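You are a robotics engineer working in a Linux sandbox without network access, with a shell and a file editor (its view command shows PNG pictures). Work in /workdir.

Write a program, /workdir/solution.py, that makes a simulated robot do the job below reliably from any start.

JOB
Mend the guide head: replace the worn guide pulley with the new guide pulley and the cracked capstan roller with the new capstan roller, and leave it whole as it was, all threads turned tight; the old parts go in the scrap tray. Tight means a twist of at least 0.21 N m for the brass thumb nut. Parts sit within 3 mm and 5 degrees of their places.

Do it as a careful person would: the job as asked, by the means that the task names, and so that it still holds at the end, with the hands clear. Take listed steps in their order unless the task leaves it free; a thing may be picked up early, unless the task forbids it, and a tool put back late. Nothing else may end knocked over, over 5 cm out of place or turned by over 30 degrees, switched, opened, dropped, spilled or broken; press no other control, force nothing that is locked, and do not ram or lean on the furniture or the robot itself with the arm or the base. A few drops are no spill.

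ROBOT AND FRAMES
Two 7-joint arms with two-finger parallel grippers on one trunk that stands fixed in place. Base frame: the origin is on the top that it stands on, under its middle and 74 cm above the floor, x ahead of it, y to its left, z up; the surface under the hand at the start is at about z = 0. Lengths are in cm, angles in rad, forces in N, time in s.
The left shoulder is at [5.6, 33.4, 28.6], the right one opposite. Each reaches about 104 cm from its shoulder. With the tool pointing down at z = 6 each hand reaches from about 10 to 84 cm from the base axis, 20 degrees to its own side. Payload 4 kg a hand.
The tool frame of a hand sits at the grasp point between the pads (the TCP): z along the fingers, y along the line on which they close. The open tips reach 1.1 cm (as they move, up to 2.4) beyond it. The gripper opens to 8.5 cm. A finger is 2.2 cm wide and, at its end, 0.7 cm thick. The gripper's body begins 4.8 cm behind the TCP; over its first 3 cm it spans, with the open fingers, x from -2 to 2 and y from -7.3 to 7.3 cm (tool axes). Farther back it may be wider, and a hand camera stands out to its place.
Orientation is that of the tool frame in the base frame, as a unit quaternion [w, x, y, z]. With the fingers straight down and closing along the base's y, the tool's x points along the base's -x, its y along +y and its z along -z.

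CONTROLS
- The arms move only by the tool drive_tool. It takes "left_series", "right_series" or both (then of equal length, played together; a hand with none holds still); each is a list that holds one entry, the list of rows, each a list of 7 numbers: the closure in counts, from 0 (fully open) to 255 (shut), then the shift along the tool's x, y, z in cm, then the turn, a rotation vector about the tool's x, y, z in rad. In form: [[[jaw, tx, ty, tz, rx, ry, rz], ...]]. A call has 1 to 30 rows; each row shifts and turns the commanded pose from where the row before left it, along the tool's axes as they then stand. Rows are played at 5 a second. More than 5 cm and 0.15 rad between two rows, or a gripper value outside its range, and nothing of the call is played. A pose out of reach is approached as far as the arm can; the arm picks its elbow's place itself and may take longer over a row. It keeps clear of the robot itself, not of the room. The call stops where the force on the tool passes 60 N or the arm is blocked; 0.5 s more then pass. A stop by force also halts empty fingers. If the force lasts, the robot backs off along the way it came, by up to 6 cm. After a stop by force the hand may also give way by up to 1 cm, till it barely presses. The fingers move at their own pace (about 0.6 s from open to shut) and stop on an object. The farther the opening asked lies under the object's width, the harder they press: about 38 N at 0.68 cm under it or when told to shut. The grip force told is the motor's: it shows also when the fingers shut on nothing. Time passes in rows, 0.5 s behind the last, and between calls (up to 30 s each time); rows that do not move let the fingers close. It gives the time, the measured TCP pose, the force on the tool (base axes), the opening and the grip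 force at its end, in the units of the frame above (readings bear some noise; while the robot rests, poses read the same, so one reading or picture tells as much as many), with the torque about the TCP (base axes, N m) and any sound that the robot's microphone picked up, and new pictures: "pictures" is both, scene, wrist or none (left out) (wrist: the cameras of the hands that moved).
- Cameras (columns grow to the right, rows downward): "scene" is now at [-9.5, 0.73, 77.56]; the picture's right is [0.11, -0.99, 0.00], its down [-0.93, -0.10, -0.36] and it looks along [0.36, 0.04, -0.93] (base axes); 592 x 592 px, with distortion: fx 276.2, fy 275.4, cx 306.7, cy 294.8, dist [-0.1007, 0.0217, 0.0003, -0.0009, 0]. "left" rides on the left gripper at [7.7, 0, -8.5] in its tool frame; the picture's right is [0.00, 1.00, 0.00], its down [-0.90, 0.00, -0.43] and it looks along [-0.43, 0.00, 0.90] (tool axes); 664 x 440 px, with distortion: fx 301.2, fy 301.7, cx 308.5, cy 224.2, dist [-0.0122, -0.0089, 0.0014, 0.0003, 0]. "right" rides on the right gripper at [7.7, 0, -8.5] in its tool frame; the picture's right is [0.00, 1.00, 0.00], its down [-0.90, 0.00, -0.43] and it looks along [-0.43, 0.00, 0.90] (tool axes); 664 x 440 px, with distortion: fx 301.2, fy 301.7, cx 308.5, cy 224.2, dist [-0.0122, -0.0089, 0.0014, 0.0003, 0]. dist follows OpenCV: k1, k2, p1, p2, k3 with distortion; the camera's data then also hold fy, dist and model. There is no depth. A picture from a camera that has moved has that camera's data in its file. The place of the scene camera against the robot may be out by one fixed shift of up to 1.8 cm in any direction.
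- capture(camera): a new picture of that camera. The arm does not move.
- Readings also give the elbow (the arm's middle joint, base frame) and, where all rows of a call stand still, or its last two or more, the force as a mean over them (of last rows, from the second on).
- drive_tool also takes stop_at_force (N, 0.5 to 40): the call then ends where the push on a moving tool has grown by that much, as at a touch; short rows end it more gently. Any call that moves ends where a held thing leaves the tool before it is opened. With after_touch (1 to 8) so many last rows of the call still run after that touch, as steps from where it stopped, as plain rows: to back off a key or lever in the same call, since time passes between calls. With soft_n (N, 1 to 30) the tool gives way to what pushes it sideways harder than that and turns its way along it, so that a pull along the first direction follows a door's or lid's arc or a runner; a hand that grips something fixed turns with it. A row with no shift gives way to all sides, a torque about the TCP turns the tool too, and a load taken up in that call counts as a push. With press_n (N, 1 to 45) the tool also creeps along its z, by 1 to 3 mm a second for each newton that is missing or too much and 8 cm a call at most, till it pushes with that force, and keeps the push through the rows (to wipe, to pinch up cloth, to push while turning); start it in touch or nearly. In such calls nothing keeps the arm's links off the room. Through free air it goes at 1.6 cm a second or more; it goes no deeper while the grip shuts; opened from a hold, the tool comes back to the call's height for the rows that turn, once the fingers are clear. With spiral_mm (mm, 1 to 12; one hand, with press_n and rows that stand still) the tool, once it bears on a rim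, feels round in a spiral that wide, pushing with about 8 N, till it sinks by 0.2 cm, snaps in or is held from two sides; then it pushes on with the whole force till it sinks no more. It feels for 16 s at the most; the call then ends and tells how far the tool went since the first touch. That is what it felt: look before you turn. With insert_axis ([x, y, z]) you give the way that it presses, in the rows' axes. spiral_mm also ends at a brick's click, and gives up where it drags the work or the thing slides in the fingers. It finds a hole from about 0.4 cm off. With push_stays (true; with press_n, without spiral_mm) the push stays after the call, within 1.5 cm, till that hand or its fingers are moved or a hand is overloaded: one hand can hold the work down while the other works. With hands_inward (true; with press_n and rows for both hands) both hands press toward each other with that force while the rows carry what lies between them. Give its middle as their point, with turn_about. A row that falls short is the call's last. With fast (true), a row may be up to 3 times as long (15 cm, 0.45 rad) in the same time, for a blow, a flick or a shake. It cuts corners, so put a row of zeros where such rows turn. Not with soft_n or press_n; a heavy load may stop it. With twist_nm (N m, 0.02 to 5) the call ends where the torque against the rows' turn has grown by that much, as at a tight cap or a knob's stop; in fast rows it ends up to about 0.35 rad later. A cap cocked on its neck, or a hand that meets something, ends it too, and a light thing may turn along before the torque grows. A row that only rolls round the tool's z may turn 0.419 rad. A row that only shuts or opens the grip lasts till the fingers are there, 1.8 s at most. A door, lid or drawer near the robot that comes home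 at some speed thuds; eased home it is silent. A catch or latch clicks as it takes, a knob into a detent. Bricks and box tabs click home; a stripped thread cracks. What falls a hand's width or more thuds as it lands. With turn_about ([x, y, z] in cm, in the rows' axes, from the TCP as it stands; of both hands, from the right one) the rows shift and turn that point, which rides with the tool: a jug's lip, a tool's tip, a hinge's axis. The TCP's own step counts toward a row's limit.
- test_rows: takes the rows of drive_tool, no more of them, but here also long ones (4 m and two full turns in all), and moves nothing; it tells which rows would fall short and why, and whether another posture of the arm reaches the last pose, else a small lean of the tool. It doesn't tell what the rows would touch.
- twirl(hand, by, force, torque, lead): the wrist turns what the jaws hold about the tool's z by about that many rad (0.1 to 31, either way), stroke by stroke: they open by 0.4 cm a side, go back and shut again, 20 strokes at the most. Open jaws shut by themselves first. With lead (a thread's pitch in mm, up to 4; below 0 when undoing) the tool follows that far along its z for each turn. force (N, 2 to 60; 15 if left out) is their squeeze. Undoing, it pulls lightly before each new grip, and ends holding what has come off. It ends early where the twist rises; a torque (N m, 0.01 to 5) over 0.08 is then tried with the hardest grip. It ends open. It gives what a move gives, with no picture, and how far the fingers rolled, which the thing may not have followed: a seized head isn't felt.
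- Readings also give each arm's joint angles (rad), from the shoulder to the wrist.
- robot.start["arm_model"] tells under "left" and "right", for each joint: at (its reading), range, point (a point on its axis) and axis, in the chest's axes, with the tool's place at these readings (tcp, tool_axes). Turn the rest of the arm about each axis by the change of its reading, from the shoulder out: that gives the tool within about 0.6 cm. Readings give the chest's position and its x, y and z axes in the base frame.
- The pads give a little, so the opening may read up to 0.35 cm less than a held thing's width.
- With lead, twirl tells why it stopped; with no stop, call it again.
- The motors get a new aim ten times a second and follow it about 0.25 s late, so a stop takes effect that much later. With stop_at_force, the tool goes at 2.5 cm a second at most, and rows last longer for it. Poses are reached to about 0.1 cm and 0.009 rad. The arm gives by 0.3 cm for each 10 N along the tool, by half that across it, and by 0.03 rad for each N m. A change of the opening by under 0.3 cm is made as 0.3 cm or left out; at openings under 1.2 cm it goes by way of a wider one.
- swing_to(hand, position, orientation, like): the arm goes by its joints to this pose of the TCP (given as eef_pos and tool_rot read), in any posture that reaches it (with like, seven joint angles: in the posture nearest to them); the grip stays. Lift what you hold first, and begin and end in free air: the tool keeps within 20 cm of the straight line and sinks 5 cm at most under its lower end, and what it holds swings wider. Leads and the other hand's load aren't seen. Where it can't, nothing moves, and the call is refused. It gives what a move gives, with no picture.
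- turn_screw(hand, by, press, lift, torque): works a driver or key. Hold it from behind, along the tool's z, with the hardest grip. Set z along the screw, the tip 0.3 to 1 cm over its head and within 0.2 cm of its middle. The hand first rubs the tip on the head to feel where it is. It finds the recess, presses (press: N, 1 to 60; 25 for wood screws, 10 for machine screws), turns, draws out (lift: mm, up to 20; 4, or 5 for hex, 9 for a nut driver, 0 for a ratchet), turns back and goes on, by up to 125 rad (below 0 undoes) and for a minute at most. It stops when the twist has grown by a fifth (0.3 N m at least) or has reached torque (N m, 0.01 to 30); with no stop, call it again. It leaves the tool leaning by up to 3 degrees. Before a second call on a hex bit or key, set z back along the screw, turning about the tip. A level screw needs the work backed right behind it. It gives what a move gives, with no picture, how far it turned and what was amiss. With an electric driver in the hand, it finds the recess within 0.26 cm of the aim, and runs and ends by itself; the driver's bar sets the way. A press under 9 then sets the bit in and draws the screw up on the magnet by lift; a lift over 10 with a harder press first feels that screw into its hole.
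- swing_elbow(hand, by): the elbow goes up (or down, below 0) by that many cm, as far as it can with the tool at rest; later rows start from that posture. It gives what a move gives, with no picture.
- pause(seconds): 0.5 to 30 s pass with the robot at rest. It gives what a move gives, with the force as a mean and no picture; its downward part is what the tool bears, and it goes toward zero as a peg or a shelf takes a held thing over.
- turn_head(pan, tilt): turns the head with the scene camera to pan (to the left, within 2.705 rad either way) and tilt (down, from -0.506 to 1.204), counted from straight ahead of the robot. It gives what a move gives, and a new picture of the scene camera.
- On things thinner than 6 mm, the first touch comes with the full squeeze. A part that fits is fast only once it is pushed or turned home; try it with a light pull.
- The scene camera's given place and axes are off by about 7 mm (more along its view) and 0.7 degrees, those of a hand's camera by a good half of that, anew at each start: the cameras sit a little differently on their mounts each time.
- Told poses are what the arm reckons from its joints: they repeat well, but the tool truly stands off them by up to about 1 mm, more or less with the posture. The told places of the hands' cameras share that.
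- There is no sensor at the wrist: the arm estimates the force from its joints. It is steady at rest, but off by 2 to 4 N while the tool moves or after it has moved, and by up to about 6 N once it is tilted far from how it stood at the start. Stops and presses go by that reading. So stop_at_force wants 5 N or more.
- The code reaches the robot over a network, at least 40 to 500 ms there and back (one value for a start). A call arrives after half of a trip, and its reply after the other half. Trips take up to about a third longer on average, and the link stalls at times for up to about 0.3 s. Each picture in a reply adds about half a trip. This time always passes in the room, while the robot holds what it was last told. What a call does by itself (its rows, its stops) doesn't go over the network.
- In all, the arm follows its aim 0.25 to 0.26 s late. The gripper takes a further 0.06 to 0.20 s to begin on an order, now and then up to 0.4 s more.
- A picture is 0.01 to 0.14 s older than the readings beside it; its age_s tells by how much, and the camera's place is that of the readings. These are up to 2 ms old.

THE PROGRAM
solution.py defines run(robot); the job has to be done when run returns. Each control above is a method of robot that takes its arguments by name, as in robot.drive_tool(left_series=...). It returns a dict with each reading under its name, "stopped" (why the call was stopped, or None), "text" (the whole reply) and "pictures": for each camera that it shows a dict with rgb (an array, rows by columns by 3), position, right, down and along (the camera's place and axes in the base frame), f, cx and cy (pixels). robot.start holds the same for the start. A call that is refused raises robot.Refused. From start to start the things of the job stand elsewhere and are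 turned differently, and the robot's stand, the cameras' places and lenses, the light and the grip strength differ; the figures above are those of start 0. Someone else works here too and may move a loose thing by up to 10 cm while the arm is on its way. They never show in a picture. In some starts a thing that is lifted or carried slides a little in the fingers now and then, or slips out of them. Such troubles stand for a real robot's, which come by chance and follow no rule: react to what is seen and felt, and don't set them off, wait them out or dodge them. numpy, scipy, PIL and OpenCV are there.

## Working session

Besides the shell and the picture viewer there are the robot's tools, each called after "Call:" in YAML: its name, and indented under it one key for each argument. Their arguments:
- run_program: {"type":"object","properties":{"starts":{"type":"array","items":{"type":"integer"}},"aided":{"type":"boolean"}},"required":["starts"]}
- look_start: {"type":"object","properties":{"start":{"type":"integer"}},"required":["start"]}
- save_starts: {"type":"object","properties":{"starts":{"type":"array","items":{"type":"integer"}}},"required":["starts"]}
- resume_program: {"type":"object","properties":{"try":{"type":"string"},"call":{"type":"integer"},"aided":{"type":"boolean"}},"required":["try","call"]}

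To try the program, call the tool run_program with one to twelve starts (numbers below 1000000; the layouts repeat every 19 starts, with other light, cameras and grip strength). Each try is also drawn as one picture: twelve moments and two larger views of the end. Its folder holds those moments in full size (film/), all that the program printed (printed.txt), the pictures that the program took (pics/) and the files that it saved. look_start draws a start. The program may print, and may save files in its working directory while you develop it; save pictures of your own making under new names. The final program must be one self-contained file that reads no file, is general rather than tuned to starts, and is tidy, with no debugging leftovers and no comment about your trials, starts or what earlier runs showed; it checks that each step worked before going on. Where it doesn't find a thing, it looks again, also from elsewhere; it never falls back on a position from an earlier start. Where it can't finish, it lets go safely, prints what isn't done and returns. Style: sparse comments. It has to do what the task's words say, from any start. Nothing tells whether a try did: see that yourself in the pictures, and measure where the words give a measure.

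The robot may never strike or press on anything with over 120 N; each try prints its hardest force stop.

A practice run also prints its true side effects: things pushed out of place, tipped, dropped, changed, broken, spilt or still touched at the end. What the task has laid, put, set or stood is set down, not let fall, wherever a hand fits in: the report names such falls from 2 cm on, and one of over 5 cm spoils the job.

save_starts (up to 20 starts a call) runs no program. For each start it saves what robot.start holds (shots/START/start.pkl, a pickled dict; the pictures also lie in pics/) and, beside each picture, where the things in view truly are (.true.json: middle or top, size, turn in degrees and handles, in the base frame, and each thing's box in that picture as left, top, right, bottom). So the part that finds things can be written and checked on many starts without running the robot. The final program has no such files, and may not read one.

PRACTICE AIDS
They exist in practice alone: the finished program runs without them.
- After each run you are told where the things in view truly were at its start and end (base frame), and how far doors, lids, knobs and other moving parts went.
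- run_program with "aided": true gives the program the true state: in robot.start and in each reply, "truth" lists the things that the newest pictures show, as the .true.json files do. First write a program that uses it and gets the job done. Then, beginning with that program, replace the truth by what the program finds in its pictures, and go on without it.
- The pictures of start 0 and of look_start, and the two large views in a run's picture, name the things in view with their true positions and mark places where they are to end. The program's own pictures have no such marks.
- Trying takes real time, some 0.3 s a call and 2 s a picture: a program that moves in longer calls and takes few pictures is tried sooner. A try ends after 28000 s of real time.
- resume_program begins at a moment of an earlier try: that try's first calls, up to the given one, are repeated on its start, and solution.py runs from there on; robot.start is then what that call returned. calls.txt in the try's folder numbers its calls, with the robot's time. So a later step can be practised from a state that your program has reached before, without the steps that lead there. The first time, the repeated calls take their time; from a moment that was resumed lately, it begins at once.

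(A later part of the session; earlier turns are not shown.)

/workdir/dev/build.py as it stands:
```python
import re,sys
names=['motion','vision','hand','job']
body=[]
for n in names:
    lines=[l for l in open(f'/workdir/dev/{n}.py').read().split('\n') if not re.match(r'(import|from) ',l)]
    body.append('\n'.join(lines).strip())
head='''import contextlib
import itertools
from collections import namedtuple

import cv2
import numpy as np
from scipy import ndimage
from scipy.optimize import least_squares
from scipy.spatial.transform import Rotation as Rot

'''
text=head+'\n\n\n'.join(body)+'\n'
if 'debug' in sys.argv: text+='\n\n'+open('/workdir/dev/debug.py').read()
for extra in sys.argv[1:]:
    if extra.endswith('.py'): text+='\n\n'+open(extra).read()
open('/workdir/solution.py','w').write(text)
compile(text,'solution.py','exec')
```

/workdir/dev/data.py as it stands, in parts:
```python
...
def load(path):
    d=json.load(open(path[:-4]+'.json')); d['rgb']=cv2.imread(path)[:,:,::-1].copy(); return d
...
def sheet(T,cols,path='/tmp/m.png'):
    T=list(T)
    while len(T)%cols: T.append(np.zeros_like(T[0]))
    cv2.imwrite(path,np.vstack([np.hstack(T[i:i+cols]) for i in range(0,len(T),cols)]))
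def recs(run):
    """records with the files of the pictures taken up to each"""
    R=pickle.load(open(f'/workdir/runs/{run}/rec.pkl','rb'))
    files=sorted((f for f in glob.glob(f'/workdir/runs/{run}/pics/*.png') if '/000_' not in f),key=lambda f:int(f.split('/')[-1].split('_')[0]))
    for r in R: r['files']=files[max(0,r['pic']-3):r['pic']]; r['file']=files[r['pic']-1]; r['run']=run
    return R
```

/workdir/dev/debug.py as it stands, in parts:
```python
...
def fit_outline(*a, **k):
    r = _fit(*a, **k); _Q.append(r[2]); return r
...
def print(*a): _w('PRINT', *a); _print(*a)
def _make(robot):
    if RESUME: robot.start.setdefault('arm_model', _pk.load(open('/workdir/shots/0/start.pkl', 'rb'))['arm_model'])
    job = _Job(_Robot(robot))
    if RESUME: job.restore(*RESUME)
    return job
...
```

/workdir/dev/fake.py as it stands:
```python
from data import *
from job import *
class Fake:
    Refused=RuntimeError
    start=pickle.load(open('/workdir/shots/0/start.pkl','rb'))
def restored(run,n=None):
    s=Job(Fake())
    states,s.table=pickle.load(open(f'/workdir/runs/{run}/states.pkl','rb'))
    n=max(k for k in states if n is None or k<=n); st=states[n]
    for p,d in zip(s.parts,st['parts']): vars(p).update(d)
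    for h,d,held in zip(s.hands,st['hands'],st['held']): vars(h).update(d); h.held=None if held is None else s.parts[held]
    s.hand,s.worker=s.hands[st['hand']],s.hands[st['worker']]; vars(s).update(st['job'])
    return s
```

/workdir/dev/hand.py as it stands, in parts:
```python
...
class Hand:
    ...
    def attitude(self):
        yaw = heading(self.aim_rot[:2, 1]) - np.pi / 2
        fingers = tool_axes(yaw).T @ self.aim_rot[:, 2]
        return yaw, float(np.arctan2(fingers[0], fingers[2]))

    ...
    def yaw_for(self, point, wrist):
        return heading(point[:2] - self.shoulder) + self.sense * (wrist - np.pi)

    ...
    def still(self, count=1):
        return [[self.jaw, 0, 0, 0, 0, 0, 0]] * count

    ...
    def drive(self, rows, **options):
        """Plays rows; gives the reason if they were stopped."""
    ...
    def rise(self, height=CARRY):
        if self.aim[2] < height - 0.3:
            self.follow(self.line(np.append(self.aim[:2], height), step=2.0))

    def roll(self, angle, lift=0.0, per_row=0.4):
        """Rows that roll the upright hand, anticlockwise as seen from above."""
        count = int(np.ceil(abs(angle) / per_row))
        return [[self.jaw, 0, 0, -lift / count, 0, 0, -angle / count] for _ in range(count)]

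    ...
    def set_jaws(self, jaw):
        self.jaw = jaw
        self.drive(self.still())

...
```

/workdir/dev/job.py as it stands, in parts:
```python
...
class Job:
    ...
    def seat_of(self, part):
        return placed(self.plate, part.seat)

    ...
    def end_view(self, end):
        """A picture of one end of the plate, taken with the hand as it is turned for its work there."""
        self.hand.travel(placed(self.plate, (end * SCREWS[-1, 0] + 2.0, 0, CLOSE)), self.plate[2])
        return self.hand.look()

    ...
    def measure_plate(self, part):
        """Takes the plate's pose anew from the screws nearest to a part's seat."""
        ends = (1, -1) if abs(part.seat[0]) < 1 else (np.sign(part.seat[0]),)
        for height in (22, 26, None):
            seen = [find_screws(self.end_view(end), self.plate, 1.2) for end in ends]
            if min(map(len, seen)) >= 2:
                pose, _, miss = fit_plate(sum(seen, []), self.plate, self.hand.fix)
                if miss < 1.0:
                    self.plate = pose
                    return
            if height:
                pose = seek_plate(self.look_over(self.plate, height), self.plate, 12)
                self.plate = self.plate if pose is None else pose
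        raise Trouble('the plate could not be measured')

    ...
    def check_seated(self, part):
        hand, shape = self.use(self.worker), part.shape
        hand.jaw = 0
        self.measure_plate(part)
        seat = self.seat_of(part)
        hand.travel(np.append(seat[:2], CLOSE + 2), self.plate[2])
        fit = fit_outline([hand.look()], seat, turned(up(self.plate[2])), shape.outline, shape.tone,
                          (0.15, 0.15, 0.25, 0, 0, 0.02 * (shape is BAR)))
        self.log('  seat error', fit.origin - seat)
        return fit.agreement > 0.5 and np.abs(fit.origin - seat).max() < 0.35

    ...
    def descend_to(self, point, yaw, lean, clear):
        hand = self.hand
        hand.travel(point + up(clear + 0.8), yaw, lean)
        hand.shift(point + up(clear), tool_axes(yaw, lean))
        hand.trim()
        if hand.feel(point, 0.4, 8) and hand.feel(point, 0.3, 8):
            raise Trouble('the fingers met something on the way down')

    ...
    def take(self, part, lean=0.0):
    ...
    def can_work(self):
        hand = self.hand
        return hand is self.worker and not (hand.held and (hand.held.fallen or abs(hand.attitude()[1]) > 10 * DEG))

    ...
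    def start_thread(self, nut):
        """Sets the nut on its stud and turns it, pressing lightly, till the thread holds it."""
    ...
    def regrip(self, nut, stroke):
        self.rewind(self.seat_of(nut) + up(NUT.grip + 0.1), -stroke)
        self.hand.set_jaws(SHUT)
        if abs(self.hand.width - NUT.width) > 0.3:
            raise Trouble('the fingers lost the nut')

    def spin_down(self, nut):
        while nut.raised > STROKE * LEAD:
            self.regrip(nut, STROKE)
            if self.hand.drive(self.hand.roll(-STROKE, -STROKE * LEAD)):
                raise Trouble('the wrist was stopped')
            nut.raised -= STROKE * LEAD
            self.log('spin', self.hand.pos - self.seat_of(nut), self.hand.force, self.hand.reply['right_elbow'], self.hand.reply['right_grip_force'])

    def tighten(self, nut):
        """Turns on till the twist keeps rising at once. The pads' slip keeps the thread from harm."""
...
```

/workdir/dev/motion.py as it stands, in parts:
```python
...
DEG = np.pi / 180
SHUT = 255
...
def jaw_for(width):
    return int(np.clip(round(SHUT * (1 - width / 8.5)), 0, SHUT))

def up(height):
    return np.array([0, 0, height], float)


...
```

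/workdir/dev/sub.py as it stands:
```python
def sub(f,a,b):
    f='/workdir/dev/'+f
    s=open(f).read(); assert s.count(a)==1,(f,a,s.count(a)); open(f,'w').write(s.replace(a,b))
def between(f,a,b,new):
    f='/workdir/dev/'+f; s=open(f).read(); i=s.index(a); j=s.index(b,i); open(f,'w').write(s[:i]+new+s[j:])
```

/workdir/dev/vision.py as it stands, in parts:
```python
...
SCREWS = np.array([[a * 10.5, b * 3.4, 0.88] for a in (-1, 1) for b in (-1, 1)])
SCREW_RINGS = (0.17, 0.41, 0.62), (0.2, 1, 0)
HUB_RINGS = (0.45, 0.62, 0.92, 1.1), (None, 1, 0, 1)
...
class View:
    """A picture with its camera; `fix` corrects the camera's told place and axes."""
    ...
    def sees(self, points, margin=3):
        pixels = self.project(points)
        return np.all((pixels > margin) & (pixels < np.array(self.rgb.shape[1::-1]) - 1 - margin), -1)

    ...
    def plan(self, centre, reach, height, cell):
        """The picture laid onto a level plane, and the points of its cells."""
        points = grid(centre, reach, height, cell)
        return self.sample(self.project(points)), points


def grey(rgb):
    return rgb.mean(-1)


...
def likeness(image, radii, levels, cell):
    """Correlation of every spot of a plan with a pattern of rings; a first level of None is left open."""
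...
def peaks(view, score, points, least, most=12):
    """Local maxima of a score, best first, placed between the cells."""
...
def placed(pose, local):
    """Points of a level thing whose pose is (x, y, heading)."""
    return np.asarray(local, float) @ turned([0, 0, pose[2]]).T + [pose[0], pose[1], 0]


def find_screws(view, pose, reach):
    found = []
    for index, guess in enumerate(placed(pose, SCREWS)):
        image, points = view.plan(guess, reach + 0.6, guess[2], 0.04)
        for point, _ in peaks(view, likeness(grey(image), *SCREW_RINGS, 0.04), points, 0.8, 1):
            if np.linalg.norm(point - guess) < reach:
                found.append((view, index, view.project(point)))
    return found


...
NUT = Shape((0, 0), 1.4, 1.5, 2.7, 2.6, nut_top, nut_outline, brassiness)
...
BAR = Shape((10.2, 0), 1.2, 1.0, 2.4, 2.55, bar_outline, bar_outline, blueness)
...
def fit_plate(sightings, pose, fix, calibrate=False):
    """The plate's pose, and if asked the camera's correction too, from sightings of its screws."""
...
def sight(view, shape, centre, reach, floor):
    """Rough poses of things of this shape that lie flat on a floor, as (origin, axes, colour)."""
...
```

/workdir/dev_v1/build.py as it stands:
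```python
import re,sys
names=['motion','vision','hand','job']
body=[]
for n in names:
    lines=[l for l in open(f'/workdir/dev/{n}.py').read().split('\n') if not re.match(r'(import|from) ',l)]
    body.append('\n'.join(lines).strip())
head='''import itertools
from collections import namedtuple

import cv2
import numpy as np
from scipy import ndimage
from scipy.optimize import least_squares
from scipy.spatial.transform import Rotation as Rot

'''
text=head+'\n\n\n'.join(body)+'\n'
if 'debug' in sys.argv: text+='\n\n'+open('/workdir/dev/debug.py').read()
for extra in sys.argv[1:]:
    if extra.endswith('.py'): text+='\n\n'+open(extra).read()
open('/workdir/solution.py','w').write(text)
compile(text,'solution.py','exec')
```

View /tmp/m.png

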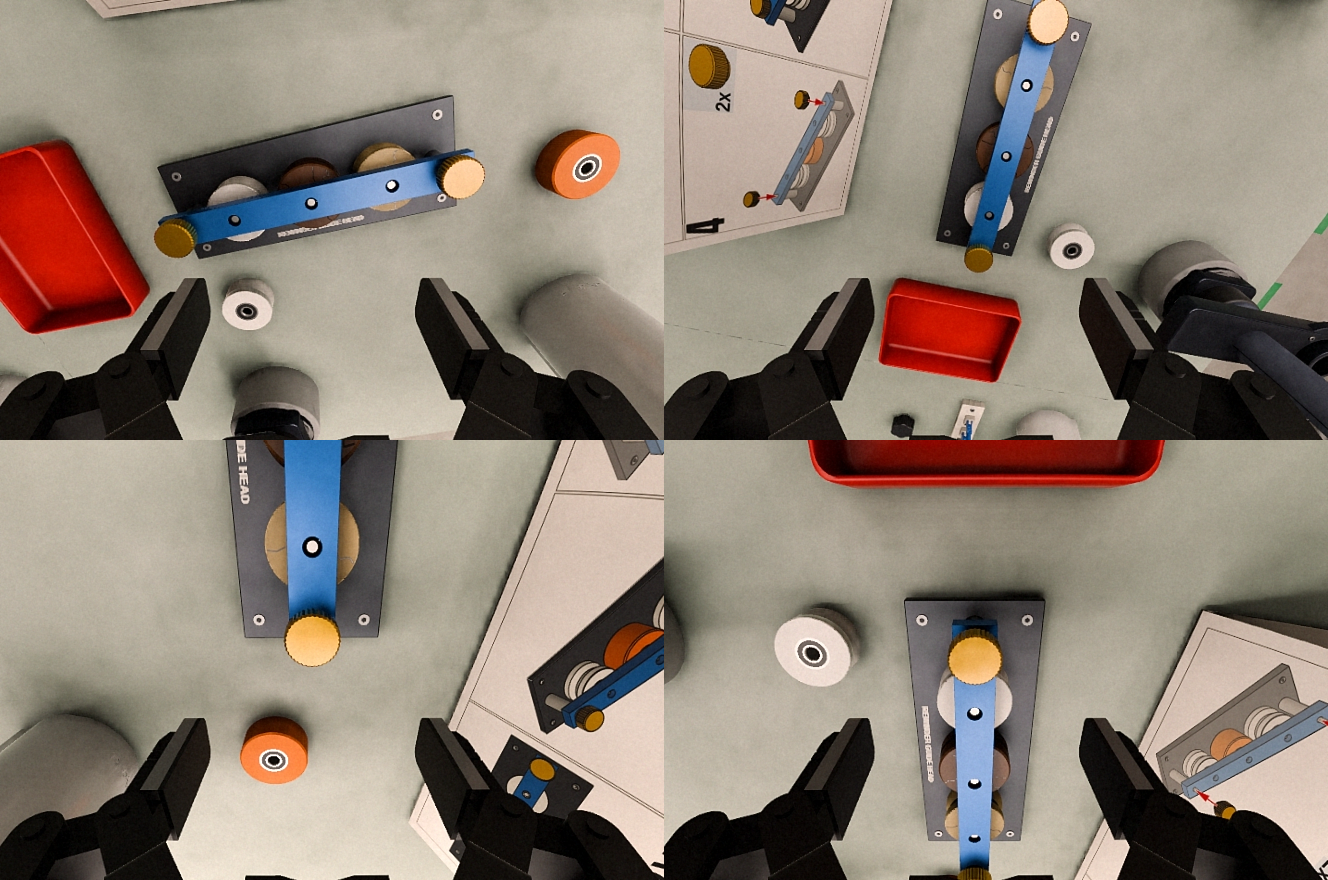

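```bash
cd /workdir && cat > /tmp/a.py <<'E'
from fake import *
s=restored('035_start82')
print(s.plate, s.hand.fix)
T=[]
for n in ['024','026','029','031','034']:
    v=View(load(f'/workdir/runs/035_start82/pics/{n}_right.png'), s.hand.fix)
    out=[]
    for i,g in enumerate(placed(s.plate,SCREWS)):
        if not v.sees(g,8): continue
        image,points=v.plan(g,1.8,g[2],0.04)
        sc=likeness(grey(image),*SCREW_RINGS,0.04)
        p=peaks(v,sc,points,0.3,1)
        out.append((i,[(np.round(q[0]-g,2),round(q[1],2)) for q in p]))
        T.append(cv2.resize(np.clip(image*170,0,255).astype(np.uint8)[:,:,::-1],(273,273),interpolation=cv2.INTER_NEAREST))
    print(n,v.eye,out)
sheet(T,5)
E
dev/py /tmp/a.py
```

```text
[ 25.483 -10.035   4.713] [-0.174 -0.074 -0.253 -0.002  0.003 -0.001]
024 [ 25.377 -14.633  19.686] [(2, [(array([0.01, 0.02, 0.  ]), 0.79)]), (3, [(array([0.02, 0.04, 0.  ]), 0.82)])]
026 [25.457  6.367 19.626] [(0, [(array([ 0.02, -0.  ,  0.  ]), 0.78)]), (1, [(array([0.04, 0.01, 0.  ]), 0.82)]), (2, [(array([ 0.01, -0.04,  0.  ]), 0.87)]), (3, [(array([ 0.03, -0.03,  0.  ]), 0.89)])]
029 [ 25.346 -14.654  19.626] [(2, [(array([ 0., -0.,  0.]), 0.79)]), (3, [(array([0.02, 0.  , 0.  ]), 0.78)])]
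031 [27.496  0.397 30.696] [(0, [(array([0.03, 0.03, 0.  ]), 0.84)]), (1, [(array([0.01, 0.03, 0.  ]), 0.87)]), (2, [(array([0.02, 0.03, 0.  ]), 0.85)]), (3, [(array([0.03, 0.04, 0.  ]), 0.86)])]
034 [ 25.476 -14.594  19.686] [(2, [(array([0.05, 0.01, 0.  ]), 0.8)]), (3, [(array([0.06, 0.01, 0.  ]), 0.79)])]
```

View /tmp/m.png

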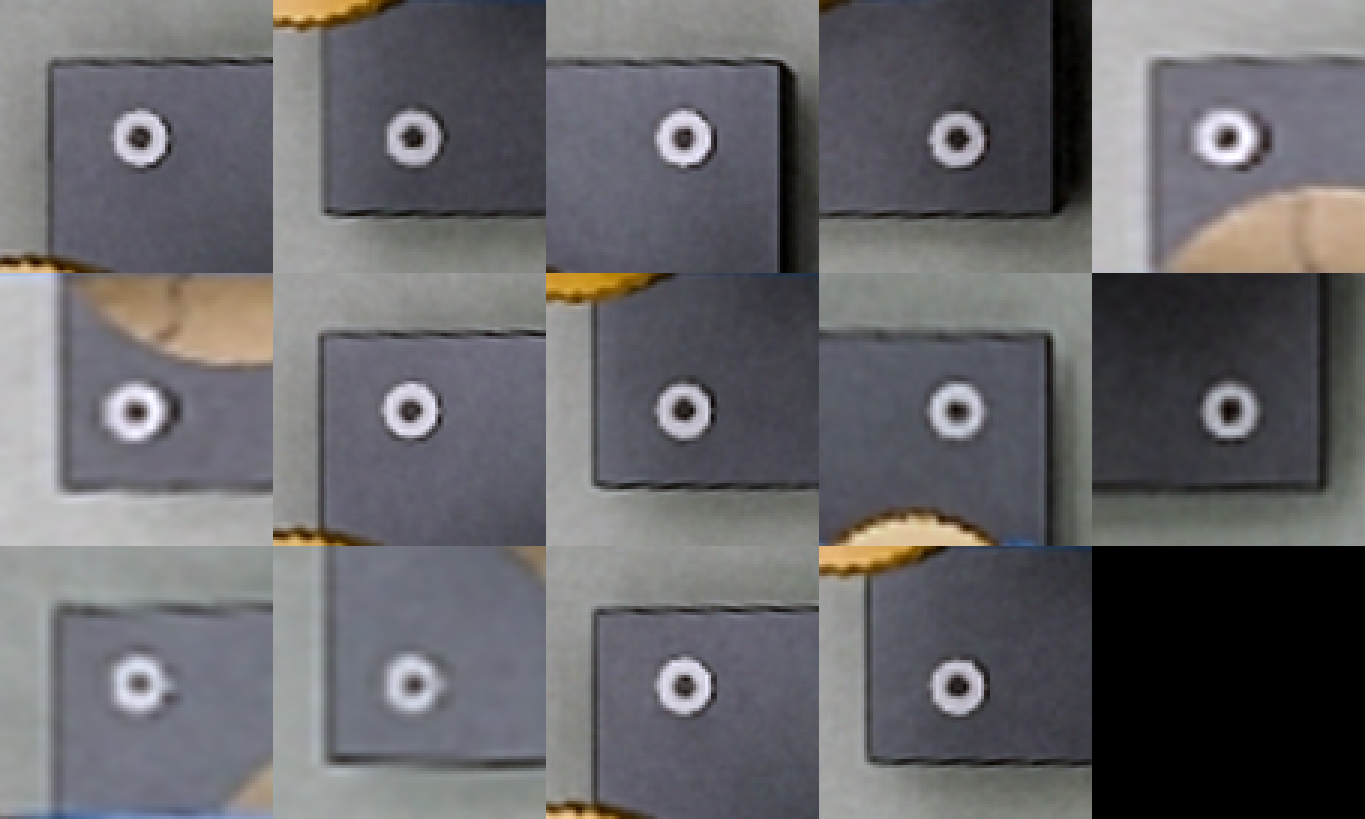

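```bash
cd /workdir && cat > /tmp/a.py <<'E'
from fake import *
import os
crops=[]
for run in sorted(glob.glob('/workdir/runs/03[15]_start*')):
    name=os.path.basename(run)
    try: R=recs(name)
    except Exception as e: 
        R=[]
    files=sorted((f for f in glob.glob(run+'/pics/*_right.png') if '/000_' not in f),key=lambda f:int(f.split('/')[-1].split('_')[0]))
    s=restored(name,25)
    use=[(f,s.plate,s.hands[0].fix) for f in files[:8]]
    for r in R:
        if r['what']=='check': use+=[(f,r['plate'],r['fix']) for f in r['files'][:-1] if 'right' in f]
    for f,plate,fix in use:
        v=View(load(f),fix)
        for i,g in enumerate(placed(plate,SCREWS)):
            if not v.sees(g,8): continue
            image,points=v.plan(g,2.1,g[2],0.04)
            crops.append((name,os.path.basename(f),i,float(np.linalg.norm(v.eye-g)),grey(image).astype(np.float32)))
pickle.dump(crops,open('/tmp/crops.pkl','wb')); print(len(crops))
E
dev/py /tmp/a.py
cat > /tmp/b.py <<'E'
from fake import *
crops=pickle.load(open('/tmp/crops.pkl','rb'))
def scores(radii,levels):
    T=[];F=[]
    for c in crops:
        sc=likeness(c[4],radii,levels,0.04); m=sc.shape[0]//2
        r=np.hypot(*np.meshgrid(np.arange(len(sc))-m,np.arange(len(sc))-m))*0.04
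        T.append(sc[r<0.3].max()); F.append(sc[(r>0.6)&(r<1.5)].max())
    return np.array(T),np.array(F)
T0,F0=scores(*SCREW_RINGS)
vis=T0>0.68
near=np.array([c[3]<22 for c in crops])
print(vis.sum(),len(vis))
for radii,levels in [SCREW_RINGS,((0.15,0.37,0.6),(0.2,1,0)),((0.15,0.35,0.6),(0.2,1,0)),((0.16,0.38,0.62),(0,1,0)),((0.15,0.36,0.62),(0,1,0)),((0.14,0.37,0.62),(0,1,0)),((0.14,0.37,0.7),(0,1,0))]:
    T,F=scores(radii,levels)
    print(radii,levels,'near',np.percentile(T[vis&near],[1,5,50]),'far',np.percentile(T[vis&~near],[1,5,50]),'false',np.percentile(F,[90,99,100]),'hidden',np.percentile(T[~vis],[50,90,100]))
E
dev/py /tmp/b.py
```

```text
1385
1285 1385
(0.17, 0.41, 0.62) (0.2, 1, 0) near [0.79  0.808 0.887] far [0.752 0.821 0.895] false [0.416 0.521 0.69 ] hidden [0.3   0.472 0.637]
(0.15, 0.37, 0.6) (0.2, 1, 0) near [0.899 0.914 0.942] far [0.734 0.81  0.912] false [0.41  0.564 0.712] hidden [0.335 0.496 0.726]
(0.15, 0.35, 0.6) (0.2, 1, 0) near [0.894 0.902 0.925] far [0.696 0.779 0.888] false [0.401 0.567 0.704] hidden [0.347 0.491 0.735]
(0.16, 0.38, 0.62) (0, 1, 0) near [0.911 0.92  0.944] far [0.73  0.799 0.919] false [0.386 0.515 0.685] hidden [0.313 0.485 0.72 ]
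(0.15, 0.36, 0.62) (0, 1, 0) near [0.913 0.923 0.948] far [0.718 0.785 0.911] false [0.384 0.531 0.692] hidden [0.331 0.477 0.737]
(0.14, 0.37, 0.62) (0, 1, 0) near [0.91  0.922 0.948] far [0.734 0.805 0.918] false [0.397 0.539 0.705] hidden [0.333 0.481 0.723]
(0.14, 0.37, 0.7) (0, 1, 0) near [0.906 0.92  0.947] far [0.725 0.8   0.92 ] false [0.389 0.56  0.727] hidden [0.315 0.473 0.661]
```

```bash
cd /workdir && cat > /tmp/e.py <<'E'
from sub import *
sub('vision.py',"SCREW_RINGS = (0.17, 0.41, 0.62), (0.2, 1, 0)","SCREW_RINGS = (0.16, 0.38, 0.62), (0, 1, 0)")
sub('vision.py',"0.04), points, 0.8, 1):","0.04), points, 0.78, 1):")
sub('job.py','''        """Takes the plate's pose anew from the screws nearest to a part's seat."""
        ends = (1, -1) if abs(part.seat[0]) < 1 else (np.sign(part.seat[0]),)
        for height in (22, 26, None):
            seen = [find_screws(self.end_view(end), self.plate, 1.2) for end in ends]
            if min(map(len, seen)) >= 2:
                pose, _, miss = fit_plate(sum(seen, []), self.plate, self.hand.fix)
''','''        """Takes the plate's pose anew from the nearest screws to a part's seat that are in sight."""
        end = np.sign(part.seat[0]) or 1
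        for height in (22, 26, None):
            seen = find_screws(self.end_view(end), self.plate, 1.2)
            if len(seen) < 2 or not part.seat[0]:
                seen += find_screws(self.end_view(-end), self.plate, 1.2)
            if len({index for _, index, _ in seen}) >= 2:
                pose, _, miss = fit_plate(seen, self.plate, self.hand.fix)
''')
sub('job.py','''        hand, shape = self.use(self.worker), part.shape
        self.measure_plate(part)
        for attempt in range(4):
            self.take(part)
            if self.can_work():
''','''        hand, shape, fell = self.use(self.worker), part.shape, part.fallen
        self.measure_plate(part)
        for attempt in range(4):
            self.take(part)
            if self.can_work():
                if fell:
                    self.measure_plate(part)
''')
E
dev/py /tmp/e.py; ls runs/035_start76/ runs/035_start76/film
```

```text
runs/035_start76/:
calls.txt
film
film.png
log.txt
pics
printed.txt
rec.pkl
solution.py
states.pkl

runs/035_start76/film:
00_0s.png
01_34s.png
02_61s.png
03_104s.png
04_157s.png
05_229s.png
06_292s.png
07_407s.png
08_560s.png
09_737s.png
10_821s.png
11_939s.png
```

View /workdir/runs/035_start76/film.png

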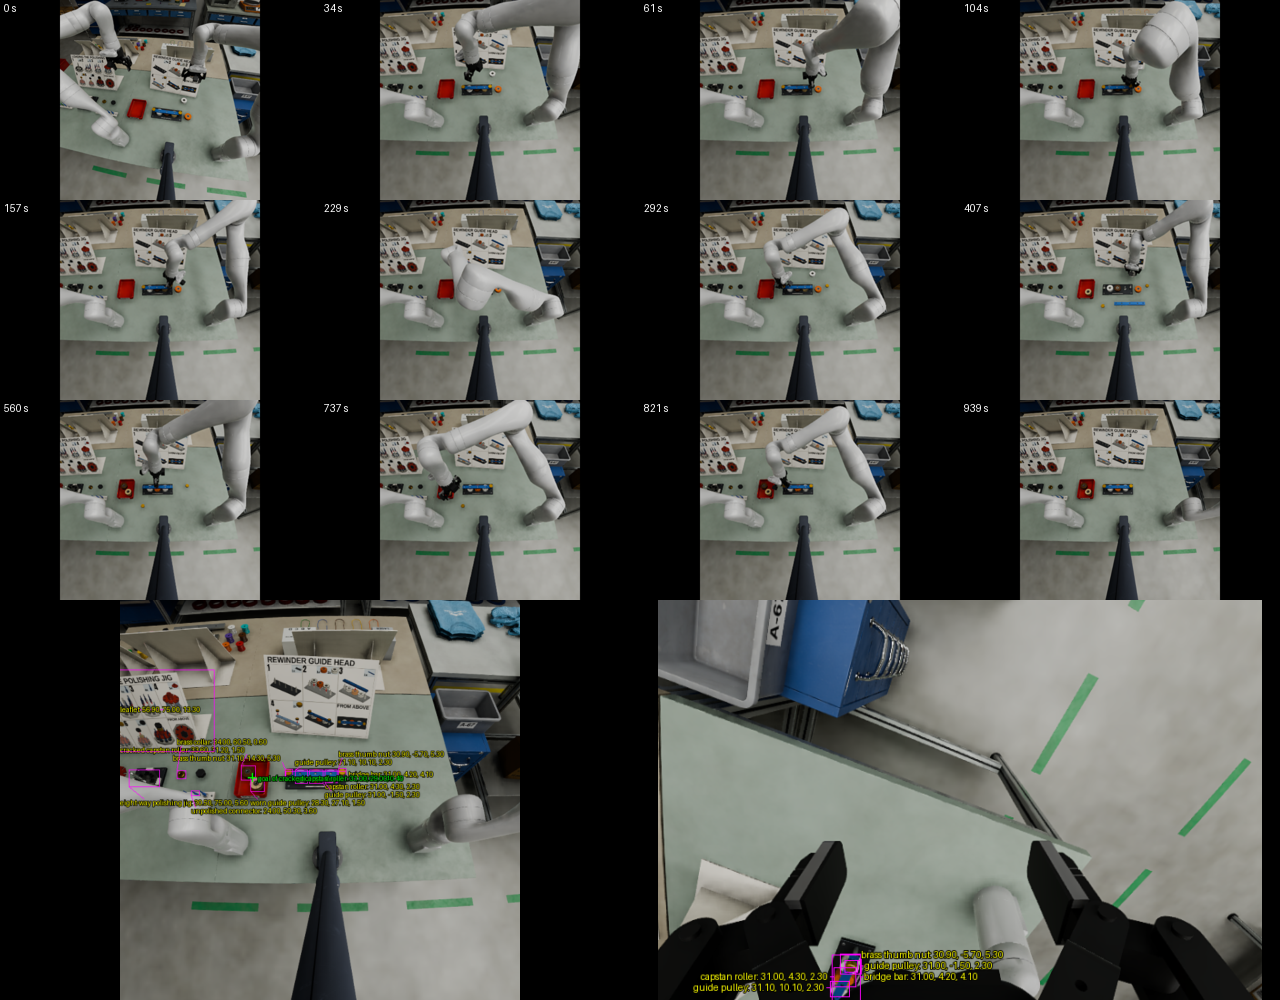

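```bash
cd /workdir && cat > /tmp/a.py <<'E'
from fake import *
import os, re, collections, job as J, vision as V
from multiprocessing import Pool
def one(run):
    name=os.path.basename(run); out=[]
    try: R=recs(name)
    except Exception: return out
    for r in R:
        if r['what']!='spot' or not r['ok']: continue
        part=next(p for p in Job(Fake()).parts if p.name==r['name']); shape=part.shape
        v=View(load(r['file']),r['fix'])
        o,a=r['found'],r['axes']
        outline=shape.outline if len(shape.outline(v.eye-o)) else shape.body
        f=fit_outline([v],o,a,outline,shape.tone,(0.6,0.6,0,0,0,0.05*(shape is BAR)))
        ss=sight(v,shape,o,3,o[2])
        near=[c for (p,_,c) in ss if np.linalg.norm(p[:2]-o[:2])<1.0]
        out.append((r['name'],name,os.path.basename(r['file']),round(float(r['pos'][2])),f.agreement,near[0] if near else None,part.colour))
    return out
with Pool(8) as p: O=sum(p.map(one,sorted(glob.glob('/workdir/runs/03[15]_start*'))),[])
for n in sorted({o[0] for o in O}):
    A=[o for o in O if o[0]==n]
    print(n,len(A),np.percentile([o[4] for o in A],[0,1,5,50]),collections.Counter(o[5] for o in A))
    print('    ',[(o[1][4:],o[2][:3],o[3],round(o[4],2)) for o in sorted(A,key=lambda o:o[4])[:5]])
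    print('    miss',[(o[1][4:],o[2][:3],o[3],o[5]) for o in A if o[5]!=o[6]][:12])
E
nproc; time dev/py /tmp/a.py
grep -h -E "\] (inspect|check)" runs/03[15]_start*/log.txt | sed -E 's/.*\] (inspect|check) (.*(True|False)).* q ([0-9.]+).*/\4 \1 \2/' | sort | head -20
grep -h "tray \[" runs/03[15]_start*/log.txt | python3 -c "
import sys,re
L=[]
for l in sys.stdin:
    m=re.findall(r'-?\d+, ([0-9.]+), (\d+)\)',l); L.append(max([float(a) for a,b in m if int(b)>60] or [0]))
print(sorted(L)[:20],len(L))"
```

```text
2
brass thumb nut 272 [0.583 0.795 1.    1.   ] Counter({'yellow': 258, 'orange': 11, None: 3})
     [('start70', '322', 12, 0.58), ('start73', '171', 13, 0.65), ('start62', '210', 20, 0.78), ('start66', '196', 30, 0.8), ('start74', '311', 5, 0.88)]
    miss [('start62', '434', 3, 'orange'), ('start66', '371', 5, 'orange'), ('start66', '373', 3, 'orange'), ('start72', '276', 20, None), ('start78', '087', 12, 'orange'), ('start78', '142', 12, 'orange'), ('start78', '315', 10, 'orange'), ('start78', '320', 3, 'orange'), ('start78', '412', 10, 'orange'), ('start78', '414', 5, 'orange'), ('start78', '416', 3, 'orange'), ('start83', '423', 3, 'orange')]
bridge bar 142 [0.56  0.753 0.829 0.991] Counter({'blue': 115, None: 27})
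     [('start79', '297', 20, 0.56), ('start59', '291', 20, 0.74), ('start59', '299', 3, 0.77), ('start77', '213', 20, 0.78), ('start79', '192', 20, 0.78)]
    miss [('start57', '219', 20, None), ('start57', '315', 4, None), ('start57', '317', 3, None), ('start59', '299', 3, None), ('start62', '306', 3, None), ('start71', '288', 2, None), ('start74', '283', 3, None), ('start76', '249', 20, None), ('start76', '291', 3, None), ('start77', '213', 20, None), ('start77', '270', 20, None), ('start77', '292', 20, None)]
cracked capstan roller 42 [1. 1. 1. 1.] Counter({'brown': 42})
     [('start57', '267', 12, 1.0), ('start57', '515', 20, 1.0), ('start59', '249', 12, 1.0), ('start59', '497', 20, 1.0), ('start60', '257', 12, 1.0)]
    miss []
new capstan roller 128 [0.537 0.684 1.    1.   ] Counter({'orange': 127, None: 1})
     [('start75', '276', 38, 0.54), ('start75', '243', 38, 0.6), ('start79', '240', 13, 0.91), ('start70', '351', 2, 0.96), ('start57', '275', 20, 1.0)]
    miss [('start73', '248', 20, None)]
new guide pulley 134 [0.688 1.    1.    1.   ] Counter({'white': 134})
     [('start73', '171', 13, 0.69), ('start57', '218', 20, 1.0), ('start57', '222', 9, 1.0), ('start57', '224', 5, 1.0), ('start57', '226', 2, 1.0)]
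    miss []
worn guide pulley 42 [0.738 0.789 0.915 1.   ] Counter({'yellow': 42})
     [('start73', '571', 20, 0.74), ('start86', '484', 20, 0.86), ('start72', '178', 12, 0.91), ('start59', '181', 12, 0.96), ('start78', '184', 12, 0.97)]
    miss []
0.24 inspect True
0.33 inspect True
0.34 inspect True
0.40 inspect True
0.41 inspect True
0.42 inspect True
0.43 inspect True
0.43 inspect True
0.49 inspect True
0.49 inspect True
0.51 inspect True
0.65 check bridge bar True
0.66 check bridge bar True
0.67 check bridge bar True
0.67 check bridge bar True
0.69 check bridge bar True
0.69 check bridge bar True
0.70 check bridge bar True
0.70 inspect True
0.71 check bridge bar True
[0.44, 0.48, 0.5, 0.5, 0.51, 0.51, 0.52, 0.52, 0.52, 0.53, 0.55, 0.55, 0.55, 0.55, 0.55, 0.56, 0.56, 0.57, 0.57, 0.57] 133
real	0m16.386s
user	0m30.500s
sys	0m0.883s
```

```bash
cd /workdir && dev/L 035_start78 | grep -B6 -A14 "not where"; dev/L 035_start79 | grep -A16 "PRINT .*slipped" | cut -c1-150
```

```text
[347 629s] seat error [-0.02 0.06 0.05]
[347 629s] check nut True q 1.00 err [0.03 0.01 0.05] tilt 0 yaw 46.0
[347 629s] STEP screw a thumb nut tight
[351 634s] spot nut True from z 19.92 [17.07 14.5 0. ] q 1.00 err [ 0.07 0.1 -0.05] tilt 0 yaw -10.0
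[352 634s] grip right turn 0.00 lean 0.00 along 0 open 4.70 room 4.91 cost 0.00
[356 638s] spot nut False from z 4.93 [17.06 14.46 0. ]
PRINT screw_on nut: it is not where it was seen
[356 638s] RECOVER
[362 645s] spot nut True from z 19.90 [14.7 7.87 0. ] q 0.00 err [ 0.1 0.07 -0.05] tilt 0 yaw -1.0
[363 645s] grip right turn 0.00 lean 0.00 along 0 open 4.70 room 3.00 cost 0.00
[373 658s] inspect True [-0.14 0.05 2.57] was [-0.02 0. 2.57] tilt [-0.62 0.32] q 0.97 w 2.77 err [ 0.02 0.07 -0.04] tilt 0 yaw 106.0
[378 663s] touch True 5.19 [0.01 0.01 0.59] [-0.5 0.2 1.6]
[379 664s] press 5.19 [-0.7 -0.7 4.8]
[381 672s] first 5.11 [-0.08 -0.01 0.51] [-1.2 -2.9 4.1] [35.5, -10.1, 48.01]
[417 762s] test 25.00 [-0.09 -0.01 2.63] [0.7 0.2 0.9] False [36.4, -9.79, 46.11]
 # 422 770.60 stopped in row 3 (right hand): the torque grew by the amount asked; the commanded pose is now the measured one [30.47, 19.98, 7.27] [32.97, 65.13, 38.01]
[422 771s] test 7.41 [-0.07 -0.02 2.67] [ 0.4 -0.3 1.1] True [38.6, -10.11, 42.2]
 # 427 778.60 stopped in row 4 (right hand): the torque grew by the amount asked; the commanded pose is now the measured one [30.48, 20.01, 7.27] [32.97, 65.14, 38.01]
[427 779s] test 13.77 [-0.06 0.01 2.67] [-2.2 -1.6 0.7] True [38.88, -10.22, 41.6]
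 # 432 786.40 stopped in row 4 (right hand): the torque grew by the amount asked; the commanded pose is now the measured one [30.51, 19.97, 7.33] [32.97, 65.13, 38.01]
[432 786s] test 15.55 [-0.03 -0.03 2.73] [-0.4 0.3 0.1] True [39.01, -10.11, 41.1]
PRINT mount new guide pulley: it slipped out of the fingers
[186 413s] RECOVER
[200 434s] study new guide pulley [18.84 5.07 0. ] 3 True q 0.89 [18.92 5.12 1.1 ] [ 0. -0. 1.] fallen False err [-0.08 0.12 0. ] tilt 0 yaw 179.0
[201 434s] spot nut True from z 12.51 [16.97 14.65 0. ] q 1.00 err [-0.03 0.15 -0.05] tilt 0 yaw 1.0
[201 434s] spot bridge bar True from z 12.51 [ 31.98 -12.05 0. ] q 1.00 err [-0.12 0.15 0. ] tilt 0 yaw -59.0
[201 434s] spot new capstan roller True from z 12.51 [18.19 -3.83 0. ] q 0.91 err [-0.01 0.17 0. ] tilt 0 yaw -36.0
[202 434s] grip right turn 0.00 lean 0.00 along 0 open 6.72 room 2.44 cost 0.01
[212 451s] inspect True [-0.11 0.01 2.43] was [-0.07 0. 2.43] tilt [ 0.42 -0.07] q 1.00 w 4.80 err [-0.04 0.08 -0.02] tilt 0 yaw 179.0
[216 455s] hover [-0.01 0.03 3.49]
[217 460s] push 0.01 [-1.5 -0.4 0.5] stopped in row 24 (right hand): the force on the tool changed by as much as was asked; the commanded pose now lie
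[218 460s] inspect True [-0.08 0.03 2.43] was [-0.11 0.01 2.43] tilt [ 0.25 -0.05] q 0.85 w 4.80 err [0.01 0.13 0.01] tilt 0 yaw 179.0
[218 460s] seated [-0. 0.04 0.01] 0.16
[224 466s] seat error [ 0.03 0.04 -0.04]
[224 466s] check new guide pulley True q 0.95 err [-0.01 0.1 0. ] tilt 0 yaw 179.0
[224 466s] STEP scrap the cracked capstan roller
[238 486s] set_down [33.65 41.4 0.4 ] -89.98 lean 22.00 []
[240 489s] inspect True [-0.35 0.08 2.64] was [-0.34 -0. 2.64] tilt [22.66 0.25] q 1.00 w 5.07 err [-0.05 0.1 -0.06] tilt 1 yaw -90.0
--
PRINT mount bridge bar: it slipped out of the fingers
[296 564s] RECOVER
[312 587s] study bridge bar [ 31.47 -12.67 0. ] 3 True q 0.82 [ 31.34 -12.47 1.33] [-0.84 -0.52 0.15] fallen True err [-0.16 0.03 0.13] tilt 90 yaw -5
[313 587s] spot nut True from z 30.06 [34.99 -2.93 0. ] q 0.87 err [-0.01 0.07 -0.05] tilt 0 yaw -14.0
[314 587s] grip right turn 0.00 lean 0.00 along 0 open 3.00 room 6.04 cost 0.01
[321 600s] set_down [ 31.99 -12.1 0. ] 300.37 lean 0.37 []
[339 634s] study bridge bar [ 32.88 -11.33 0. ] 3 True q 0.94 [ 32.82 -11.38 0.5 ] [0. 0. 1.] fallen False err [-0.08 0.12 0. ] tilt 0 yaw 121.0
[340 634s] spot nut True from z 29.99 [35. -2.95 0. ] q 0.93 err [ 0. 0.05 -0.05] tilt 0 yaw -14.0
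[341 634s] grip right turn 0.00 lean 0.00 along 0 open 4.40 room 4.44 cost 0.00
[351 651s] inspect True [0.01 0.01 2.54] was [-0.06 0. 2.56] tilt [ 0.12 -0.13] q 0.92 w 2.42 err [-0.02 0.1 0. ] tilt 0 yaw -90.0
[355 654s] hover [0.02 0.05 2.05]
[356 658s] push 0.03 [-1.1 -0.3 -0.6] stopped in row 16 (right hand): the force on the tool changed by as much as was asked; the commanded pose now li
[357 658s] inspect True [ 0.06 -0.01 2.56] was [0.01 0.01 2.54] tilt [ 0.03 -0.28] q 0.95 w 2.42 err [-0.02 0.16 0.02] tilt 0 yaw -89.0
[357 658s] seated [-0.01 0.06 0.02] 0.32
[365 668s] seat error [ 0.02 0.02 -0.1 ]
[365 668s] check bridge bar True q 0.90 err [-0.07 0.11 0. ] tilt 0 yaw -89.0
[365 668s] STEP screw a thumb nut tight
--
PRINT screw_on nut: it slipped out of the fingers
[459 842s] RECOVER
[473 863s] study nut [19.61 10.73 0. ] 3 True q 0.86 [19.68 10.56 1.4 ] [-0.22 0.98 0.01] fallen True err [-0.02 0.16 0. ] tilt 90 yaw -167.0
[476 863s] grip right turn 180.00 lean -25.00 along 0 open 4.70 room 2.85 cost 2.55
[483 879s] set_down [16.94 14.96 0. ] 270.19 lean 49.83 []
 ! 491 swing_to [0.77, 0.326, -0.024, 1.227, 0.01, 1.583, -0.571] [37.79, -1.16, 38.06]
[502 922s] study nut [16.88 14.79 0. ] 3 True q 0.91 [16.83 14.71 0.75] [0. 0. 1.] fallen False err [-0.07 0.21 -0.05] tilt 0 yaw 125.0
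[503 922s] grip right turn 0.00 lean 0.00 along 0 open 4.70 room 5.06 cost 0.00
[513 940s] inspect True [-0.13 0.11 2.68] was [-0.08 -0. 2.68] tilt [-0.58 0.64] q 0.93 w 2.77 err [ 0.01 0.19 -0.06] tilt 1 yaw -125.0
[518 945s] touch True 5.24 [-0.06 0.04 0.64] [-1.5 -0.3 -1.8]
[519 946s] press 5.22 [-1.2 0. -0.1]
[521 954s] first 5.10 [-0.14 -0.11 0.5 ] [-2.8 -4.4 -0.4] [19.09, -0.9, 52.42]
[556 1049s] test 25.00 [-0.03 0.01 2.64] [-2.8 -0.3 -0.4] False [33.1, -5.51, 45.5]
 # 561 1058.80 stopped in row 2 (right hand): the torque grew by the amount asked; the commanded pose is now the measured one [30.39, 24.97, 7.28] [33
[561 1059s] test 1.13 [-0.02 0.01 2.68] [-1.7 0.8 0.1] True [34.99, -5.9, 42.71]
 # 566 1067.40 stopped in row 3 (right hand): the torque grew by the amount asked; the commanded pose is now the measured one [30.37, 25.01, 7.31] [33
[566 1067s] test 6.20 [-0.04 0.05 2.71] [ 0.7 -0.3 0.3] True [34.9, -5.71, 42.3]
```

```bash
cd /workdir && for r in runs/03[15]_start*; do echo -n "$r  F=$(grep -m1 ' spin ' $r/log.txt | awk '{print $NF}')  "; grep -E "\] test|STEP screw" $r/log.txt | awk '{ if ($3=="STEP") printf "| "; else printf "%s%s ", $4, ($0 ~ /True/ ? "*" : "") }'; echo; done
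```

```text
runs/031_start57  F=46.10  | 9.01* 19.35* 3.71* 0.61* | 25.00 1.96* 4.21* 7.38* 
runs/031_start59  F=41.40  | 25.00 0.96* 2.37* 9.56* | 25.00 13.43* 21.13* 1.30* 
runs/031_start60  F=44.70  | 25.00 1.06* 8.24* 13.03* | 25.00 6.67* 1.37* 7.54* 
runs/031_start62  F=36.60  | 25.00 25.00 25.00 10.95* 1.70* 5.82* | 
runs/031_start63  F=42.00  | 25.00 7.91* 0.61* 11.24* | 25.00 12.55* 0.35* 0.61* 
runs/031_start66  F=  | 
runs/031_start70  F=39.80  | 25.00 25.00 25.00 4.53* 0.27* 13.78* | 25.00 8.78* 1.87* 2.76* 
runs/031_start71  F=40.70  | 25.00 2.12* 2.04* 16.59* | 25.00 1.44* 25.00 24.44* 0.51* 
runs/031_start72  F=  | 
runs/031_start73  F=34.60  | 25.00 5.31* 25.00 1.87* 1.49* | 25.00 14.20* 1.04* 3.44* 
runs/031_start74  F=  | 
runs/031_start75  F=  
runs/035_start76  F=42.80  | 25.00 9.17* 0.39* 0.36* | 25.00 14.11* 3.23* 5.68* 
runs/035_start77  F=  
runs/035_start78  F=36.20  | 25.00 10.44* 11.62* 6.08* | 25.00 7.41* 13.77* 15.55* 
runs/035_start79  F=38.60  | 25.00 0.83* 2.35* 3.97* | 25.00 1.13* 6.20* 7.45* 
runs/035_start80  F=37.20  | 25.00 0.97* 25.00 9.14* 0.83* | 25.00 15.53* 22.57* 23.74* 
runs/035_start81  F=40.10  | 25.00 9.06* 0.38* 3.58* | 25.00 22.51* 4.61* 15.68* 
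runs/035_start82  F=  
runs/035_start83  F=40.70  | 25.00 0.74* -0.45* 1.72* | 25.00 0.99* 1.98* 0.75* 
runs/035_start84  F=44.30  | 25.00 12.76* 3.38* 1.04* | 25.00 11.28* 1.54* 6.53* 
runs/035_start85  F=35.10  | 25.00 25.00 25.00 1.78* 0.99* 0.67* 0.20* 1.02* 1.23* 2.87* | 25.00 25.00 9.71* 14.13* 16.18* 
runs/035_start86  F=38.40  | 25.00 20.46* 1.16* 8.62* | 25.00 14.45* 0.01* 0.41* 
runs/035_start87  F=43.30  | 25.00 13.19* 1.54* 1.65* | 25.00 0.80* 5.62* 7.29* 
```

```bash
cd /workdir && grep -n "STEP check" runs/035_start85/log.txt runs/035_start80/log.txt; tail -5 runs/035_start85/calls.txt; sed -n 1,6p runs/035_start85/calls.txt | cut -c1-150; cat > /tmp/ex_t.py <<'E'
RESUME=('035_start85', NNN)
def run(robot):
    s=_make(robot); h=s.use(s.worker)
    for nut in s.nuts:
        h.jaw=jaw_for(NUT.width+1.8)
        s.measure_plate(nut); seat=s.seat_of(nut)
        s.descend_to(seat+up(NUT.grip+0.1), h.yaw_for(seat,0.0),0.0,2.3)
        h.drive(h.still(3)); m0=h.moment[2]
        h.set_jaws(SHUT); h.drive(h.still(3)); out=[h.moment[2]-m0]
        for k in range(25):
            h.drive(h.roll(-1.5*DEG)+h.still(3)); out.append(h.moment[2]-m0)
        print('tighten', m0, np.round(out,2).tolist())
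        h.set_jaws(jaw_for(NUT.width+1.4)); h.drive(h.still(3)); m0=h.moment[2]
        h.set_jaws(SHUT); h.drive(h.still(3)); out=[h.moment[2]-m0]
        for k in range(25):
            h.drive(h.roll(1.5*DEG)+h.still(3)); out.append(h.moment[2]-m0)
        print('undo', m0, np.round(out,2).tolist())
        h.set_jaws(jaw_for(NUT.width+1.4)); h.rise()
E
```

```text
runs/035_start85/log.txt:191:[515 991s] STEP check the finished work
runs/035_start80/log.txt:174:[459 878s] STEP check the finished work
532 1013.2 s drive_tool
533 1013.5 s capture
534 1014.5 s drive_tool
535 1021.3 s drive_tool
536 1023.8 s drive_tool
1 3.6 s drive_tool
2 9.5 s drive_tool
3 11.0 s turn_head
4 18.7 s drive_tool
5 21.4 s drive_tool
6 21.6 s capture
```

```bash
cd /workdir && sed -i 's/NNN/515/' /tmp/ex_t.py && python3 dev/build.py debug /tmp/ex_t.py
```

```text
(no output)
```

Call:
resume_program:
  try: "035_start85"
  call: 515
  aided: true

```text
start 85: the program ran to its end; ended at 1188 s after 128 calls; force stops 0; side effects: none; picture: runs/036_start85/film.png
truly, at the start (base frame, cm): guide pulley middle [30.5, 15.8, 2.3], turned -90.0 degrees; capstan roller middle [7.8, 8.1, 1.1], turned -2.0 degrees; guide pulley middle [41.9, 1.5, 1.1], turned -180.0 degrees; bridge bar middle [30.5, 10.0, 4.1], turned -90.0 degrees; brass thumb nut middle [30.5, 20.0, 5.3], turned -90.0 degrees; brass thumb nut middle [30.5, 0.0, 5.3], turned -90.0 degrees; worn guide pulley middle [30.5, 4.2, 2.3], turned -90.0 degrees; cracked capstan roller middle [30.5, 10.0, 2.3], turned -90.0 degrees; scrap tray top [31.0, 34.0, 0.4], turned -90.0 degrees; leaflet middle [58.4, 10.3, 13.3], turned -86.0 degrees; guide head plate middle [30.5, 10.0, 2.7], turned -90.0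 degrees; clamp knob middle [34.0, 56.5, 1.0], turned 0.0 degrees; scrap tray middle [31.0, 34.0, 1.8], turned -90.0 degrees; unpolished connector middle [24.0, 52.1, 3.6], turned -90.0 degrees; brass collar middle [34.0, 65.5, 0.6], turned 0.0 degrees; leaflet middle [56.9, 80.0, 13.3], turned -90.0 degrees
truly, at the end (base frame, cm): guide pulley middle [30.9, 15.8, 2.3], turned -90.0 degrees; capstan roller middle [30.9, 10.0, 2.3], turned 28.0 degrees; guide pulley middle [30.9, 4.2, 2.3], turned -166.0 degrees; bridge bar middle [30.9, 10.0, 4.1], turned -90.0 degrees; brass thumb nut middle [30.9, 20.0, 5.3], turned 87.0 degrees; brass thumb nut middle [30.9, 0.0, 5.3], turned 57.0 degrees; worn guide pulley middle [28.3, 31.9, 1.5], turned -90.0 degrees; cracked capstan roller middle [33.6, 36.4, 1.5], turned -90.0 degrees; scrap tray top [31.0, 34.0, 0.4], turned -90.0 degrees; guide head plate middle [30.9, 10.0, 2.7], turned -90.0 degrees; scrap tray middle [31.0, 34.0, 1.8], turned -90.0 degrees; leaflet middle [58.4, 10.3, 13.3], turned -86.0 degrees; unpolished connector middle [24.0, 52.1, 3.6], turned -90.0 degrees; unpolished connector middle [24.0, 61.7, 3.6], turned -90.0 degrees; unpolished connector middle [24.0, 55.3, 3.6], turned -90.0 degrees; unpolished connector middle [24.0, 58.5, 3.6], turned -90.0 degrees
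tighten 0.11 [-0.12, -0.02, 0.14, -0.01, 0.05, 0.04, -0.16, -0.15, -0.13, -0.09, 0.11, 0.27, 0.1, 0.16, 0.29, 0.13, 0.31, 0.24, 0.23, 0.15, 0.26, 0.19, -0.02, 0.04, -0.08, 0.08]
undo 0.0 [-0.02, -0.36, -0.21, -0.09, -0.14, -0.1, -0.11, -0.02, -0.07, -0.03, -0.12, -0.01, -0.04, 0.0, -0.07, -0.15, -0.05, -0.39, -0.33, -0.11, -0.32, -0.25, -0.39, -0.07, -0.02, -0.15]
tighten 0.03 [0.13, 0.29, 0.21, 0.2, 0.34, 0.32, 0.09, 0.13, 0.23, 0.04, 0.16, 0.16, -0.01, -0.07, -0.12, -0.03, -0.15, -0.15, -0.08, 0.0, 0.23, 0.28, 0.32, 0.19, 0.04, 0.24]
undo -0.02 [0.0, -0.04, -0.13, -0.08, -0.08, -0.2, -0.21, -0.31, -0.29, -0.32, -0.28, -0.28, -0.4, -0.43, -0.37, -0.4, -0.43, -0.15, -0.19, -0.41, -0.08, -0.1, 0.04, -0.25, -0.17, -0.21]
```

```bash
cd /workdir && grep -n "STEP screw" runs/035_start85/log.txt; cat > /tmp/ex_t.py <<'E'
RESUME=('035_start85', NNN)
def run(robot):
    s=_make(robot); h=s.use(s.worker); nut=s.nuts[1]
    def yaw():
        s.robot.capture(camera=h.side)
        c=[t for t in s.robot.truth if t['name']==nut.name and 'centre' in t]
        t=min(c,key=lambda t: np.linalg.norm(np.array(t['centre'])-s.seat_of(nut)))
        return t['yaw']
    out=[]
    for k in range(12):
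        h.drive(h.roll(-3*DEG)+h.still(3)); out.append(h.moment[2])
    print('air',np.round(out,2).tolist())
    s.start_thread(nut); s.spin_down(nut)
    for stroke in range(3):
        s.regrip(nut,90*DEG); h.drive(h.still(3)); out=[(round(h.attitude()[0]/DEG),yaw(),round(h.moment[2],2))]
        for k in range(24):
            h.drive(h.roll(-4*DEG)+h.still(3)); out.append((round(h.attitude()[0]/DEG),yaw(),round(h.moment[2],2)))
        print('stroke',' '.join(f'{a}/{b:.0f}/{c}' for a,b,c in out))
    s.tighten(nut); print('after tighten',yaw())
    s.tighten(nut); print('after tighten',yaw())
E
```

```text
114:[286 554s] STEP screw a thumb nut tight
159:[429 810s] STEP screw a thumb nut tight
```

```bash
cd /workdir && sed -i 's/NNN/429/' /tmp/ex_t.py && python3 dev/build.py debug /tmp/ex_t.py
```

```text
(no output)
```

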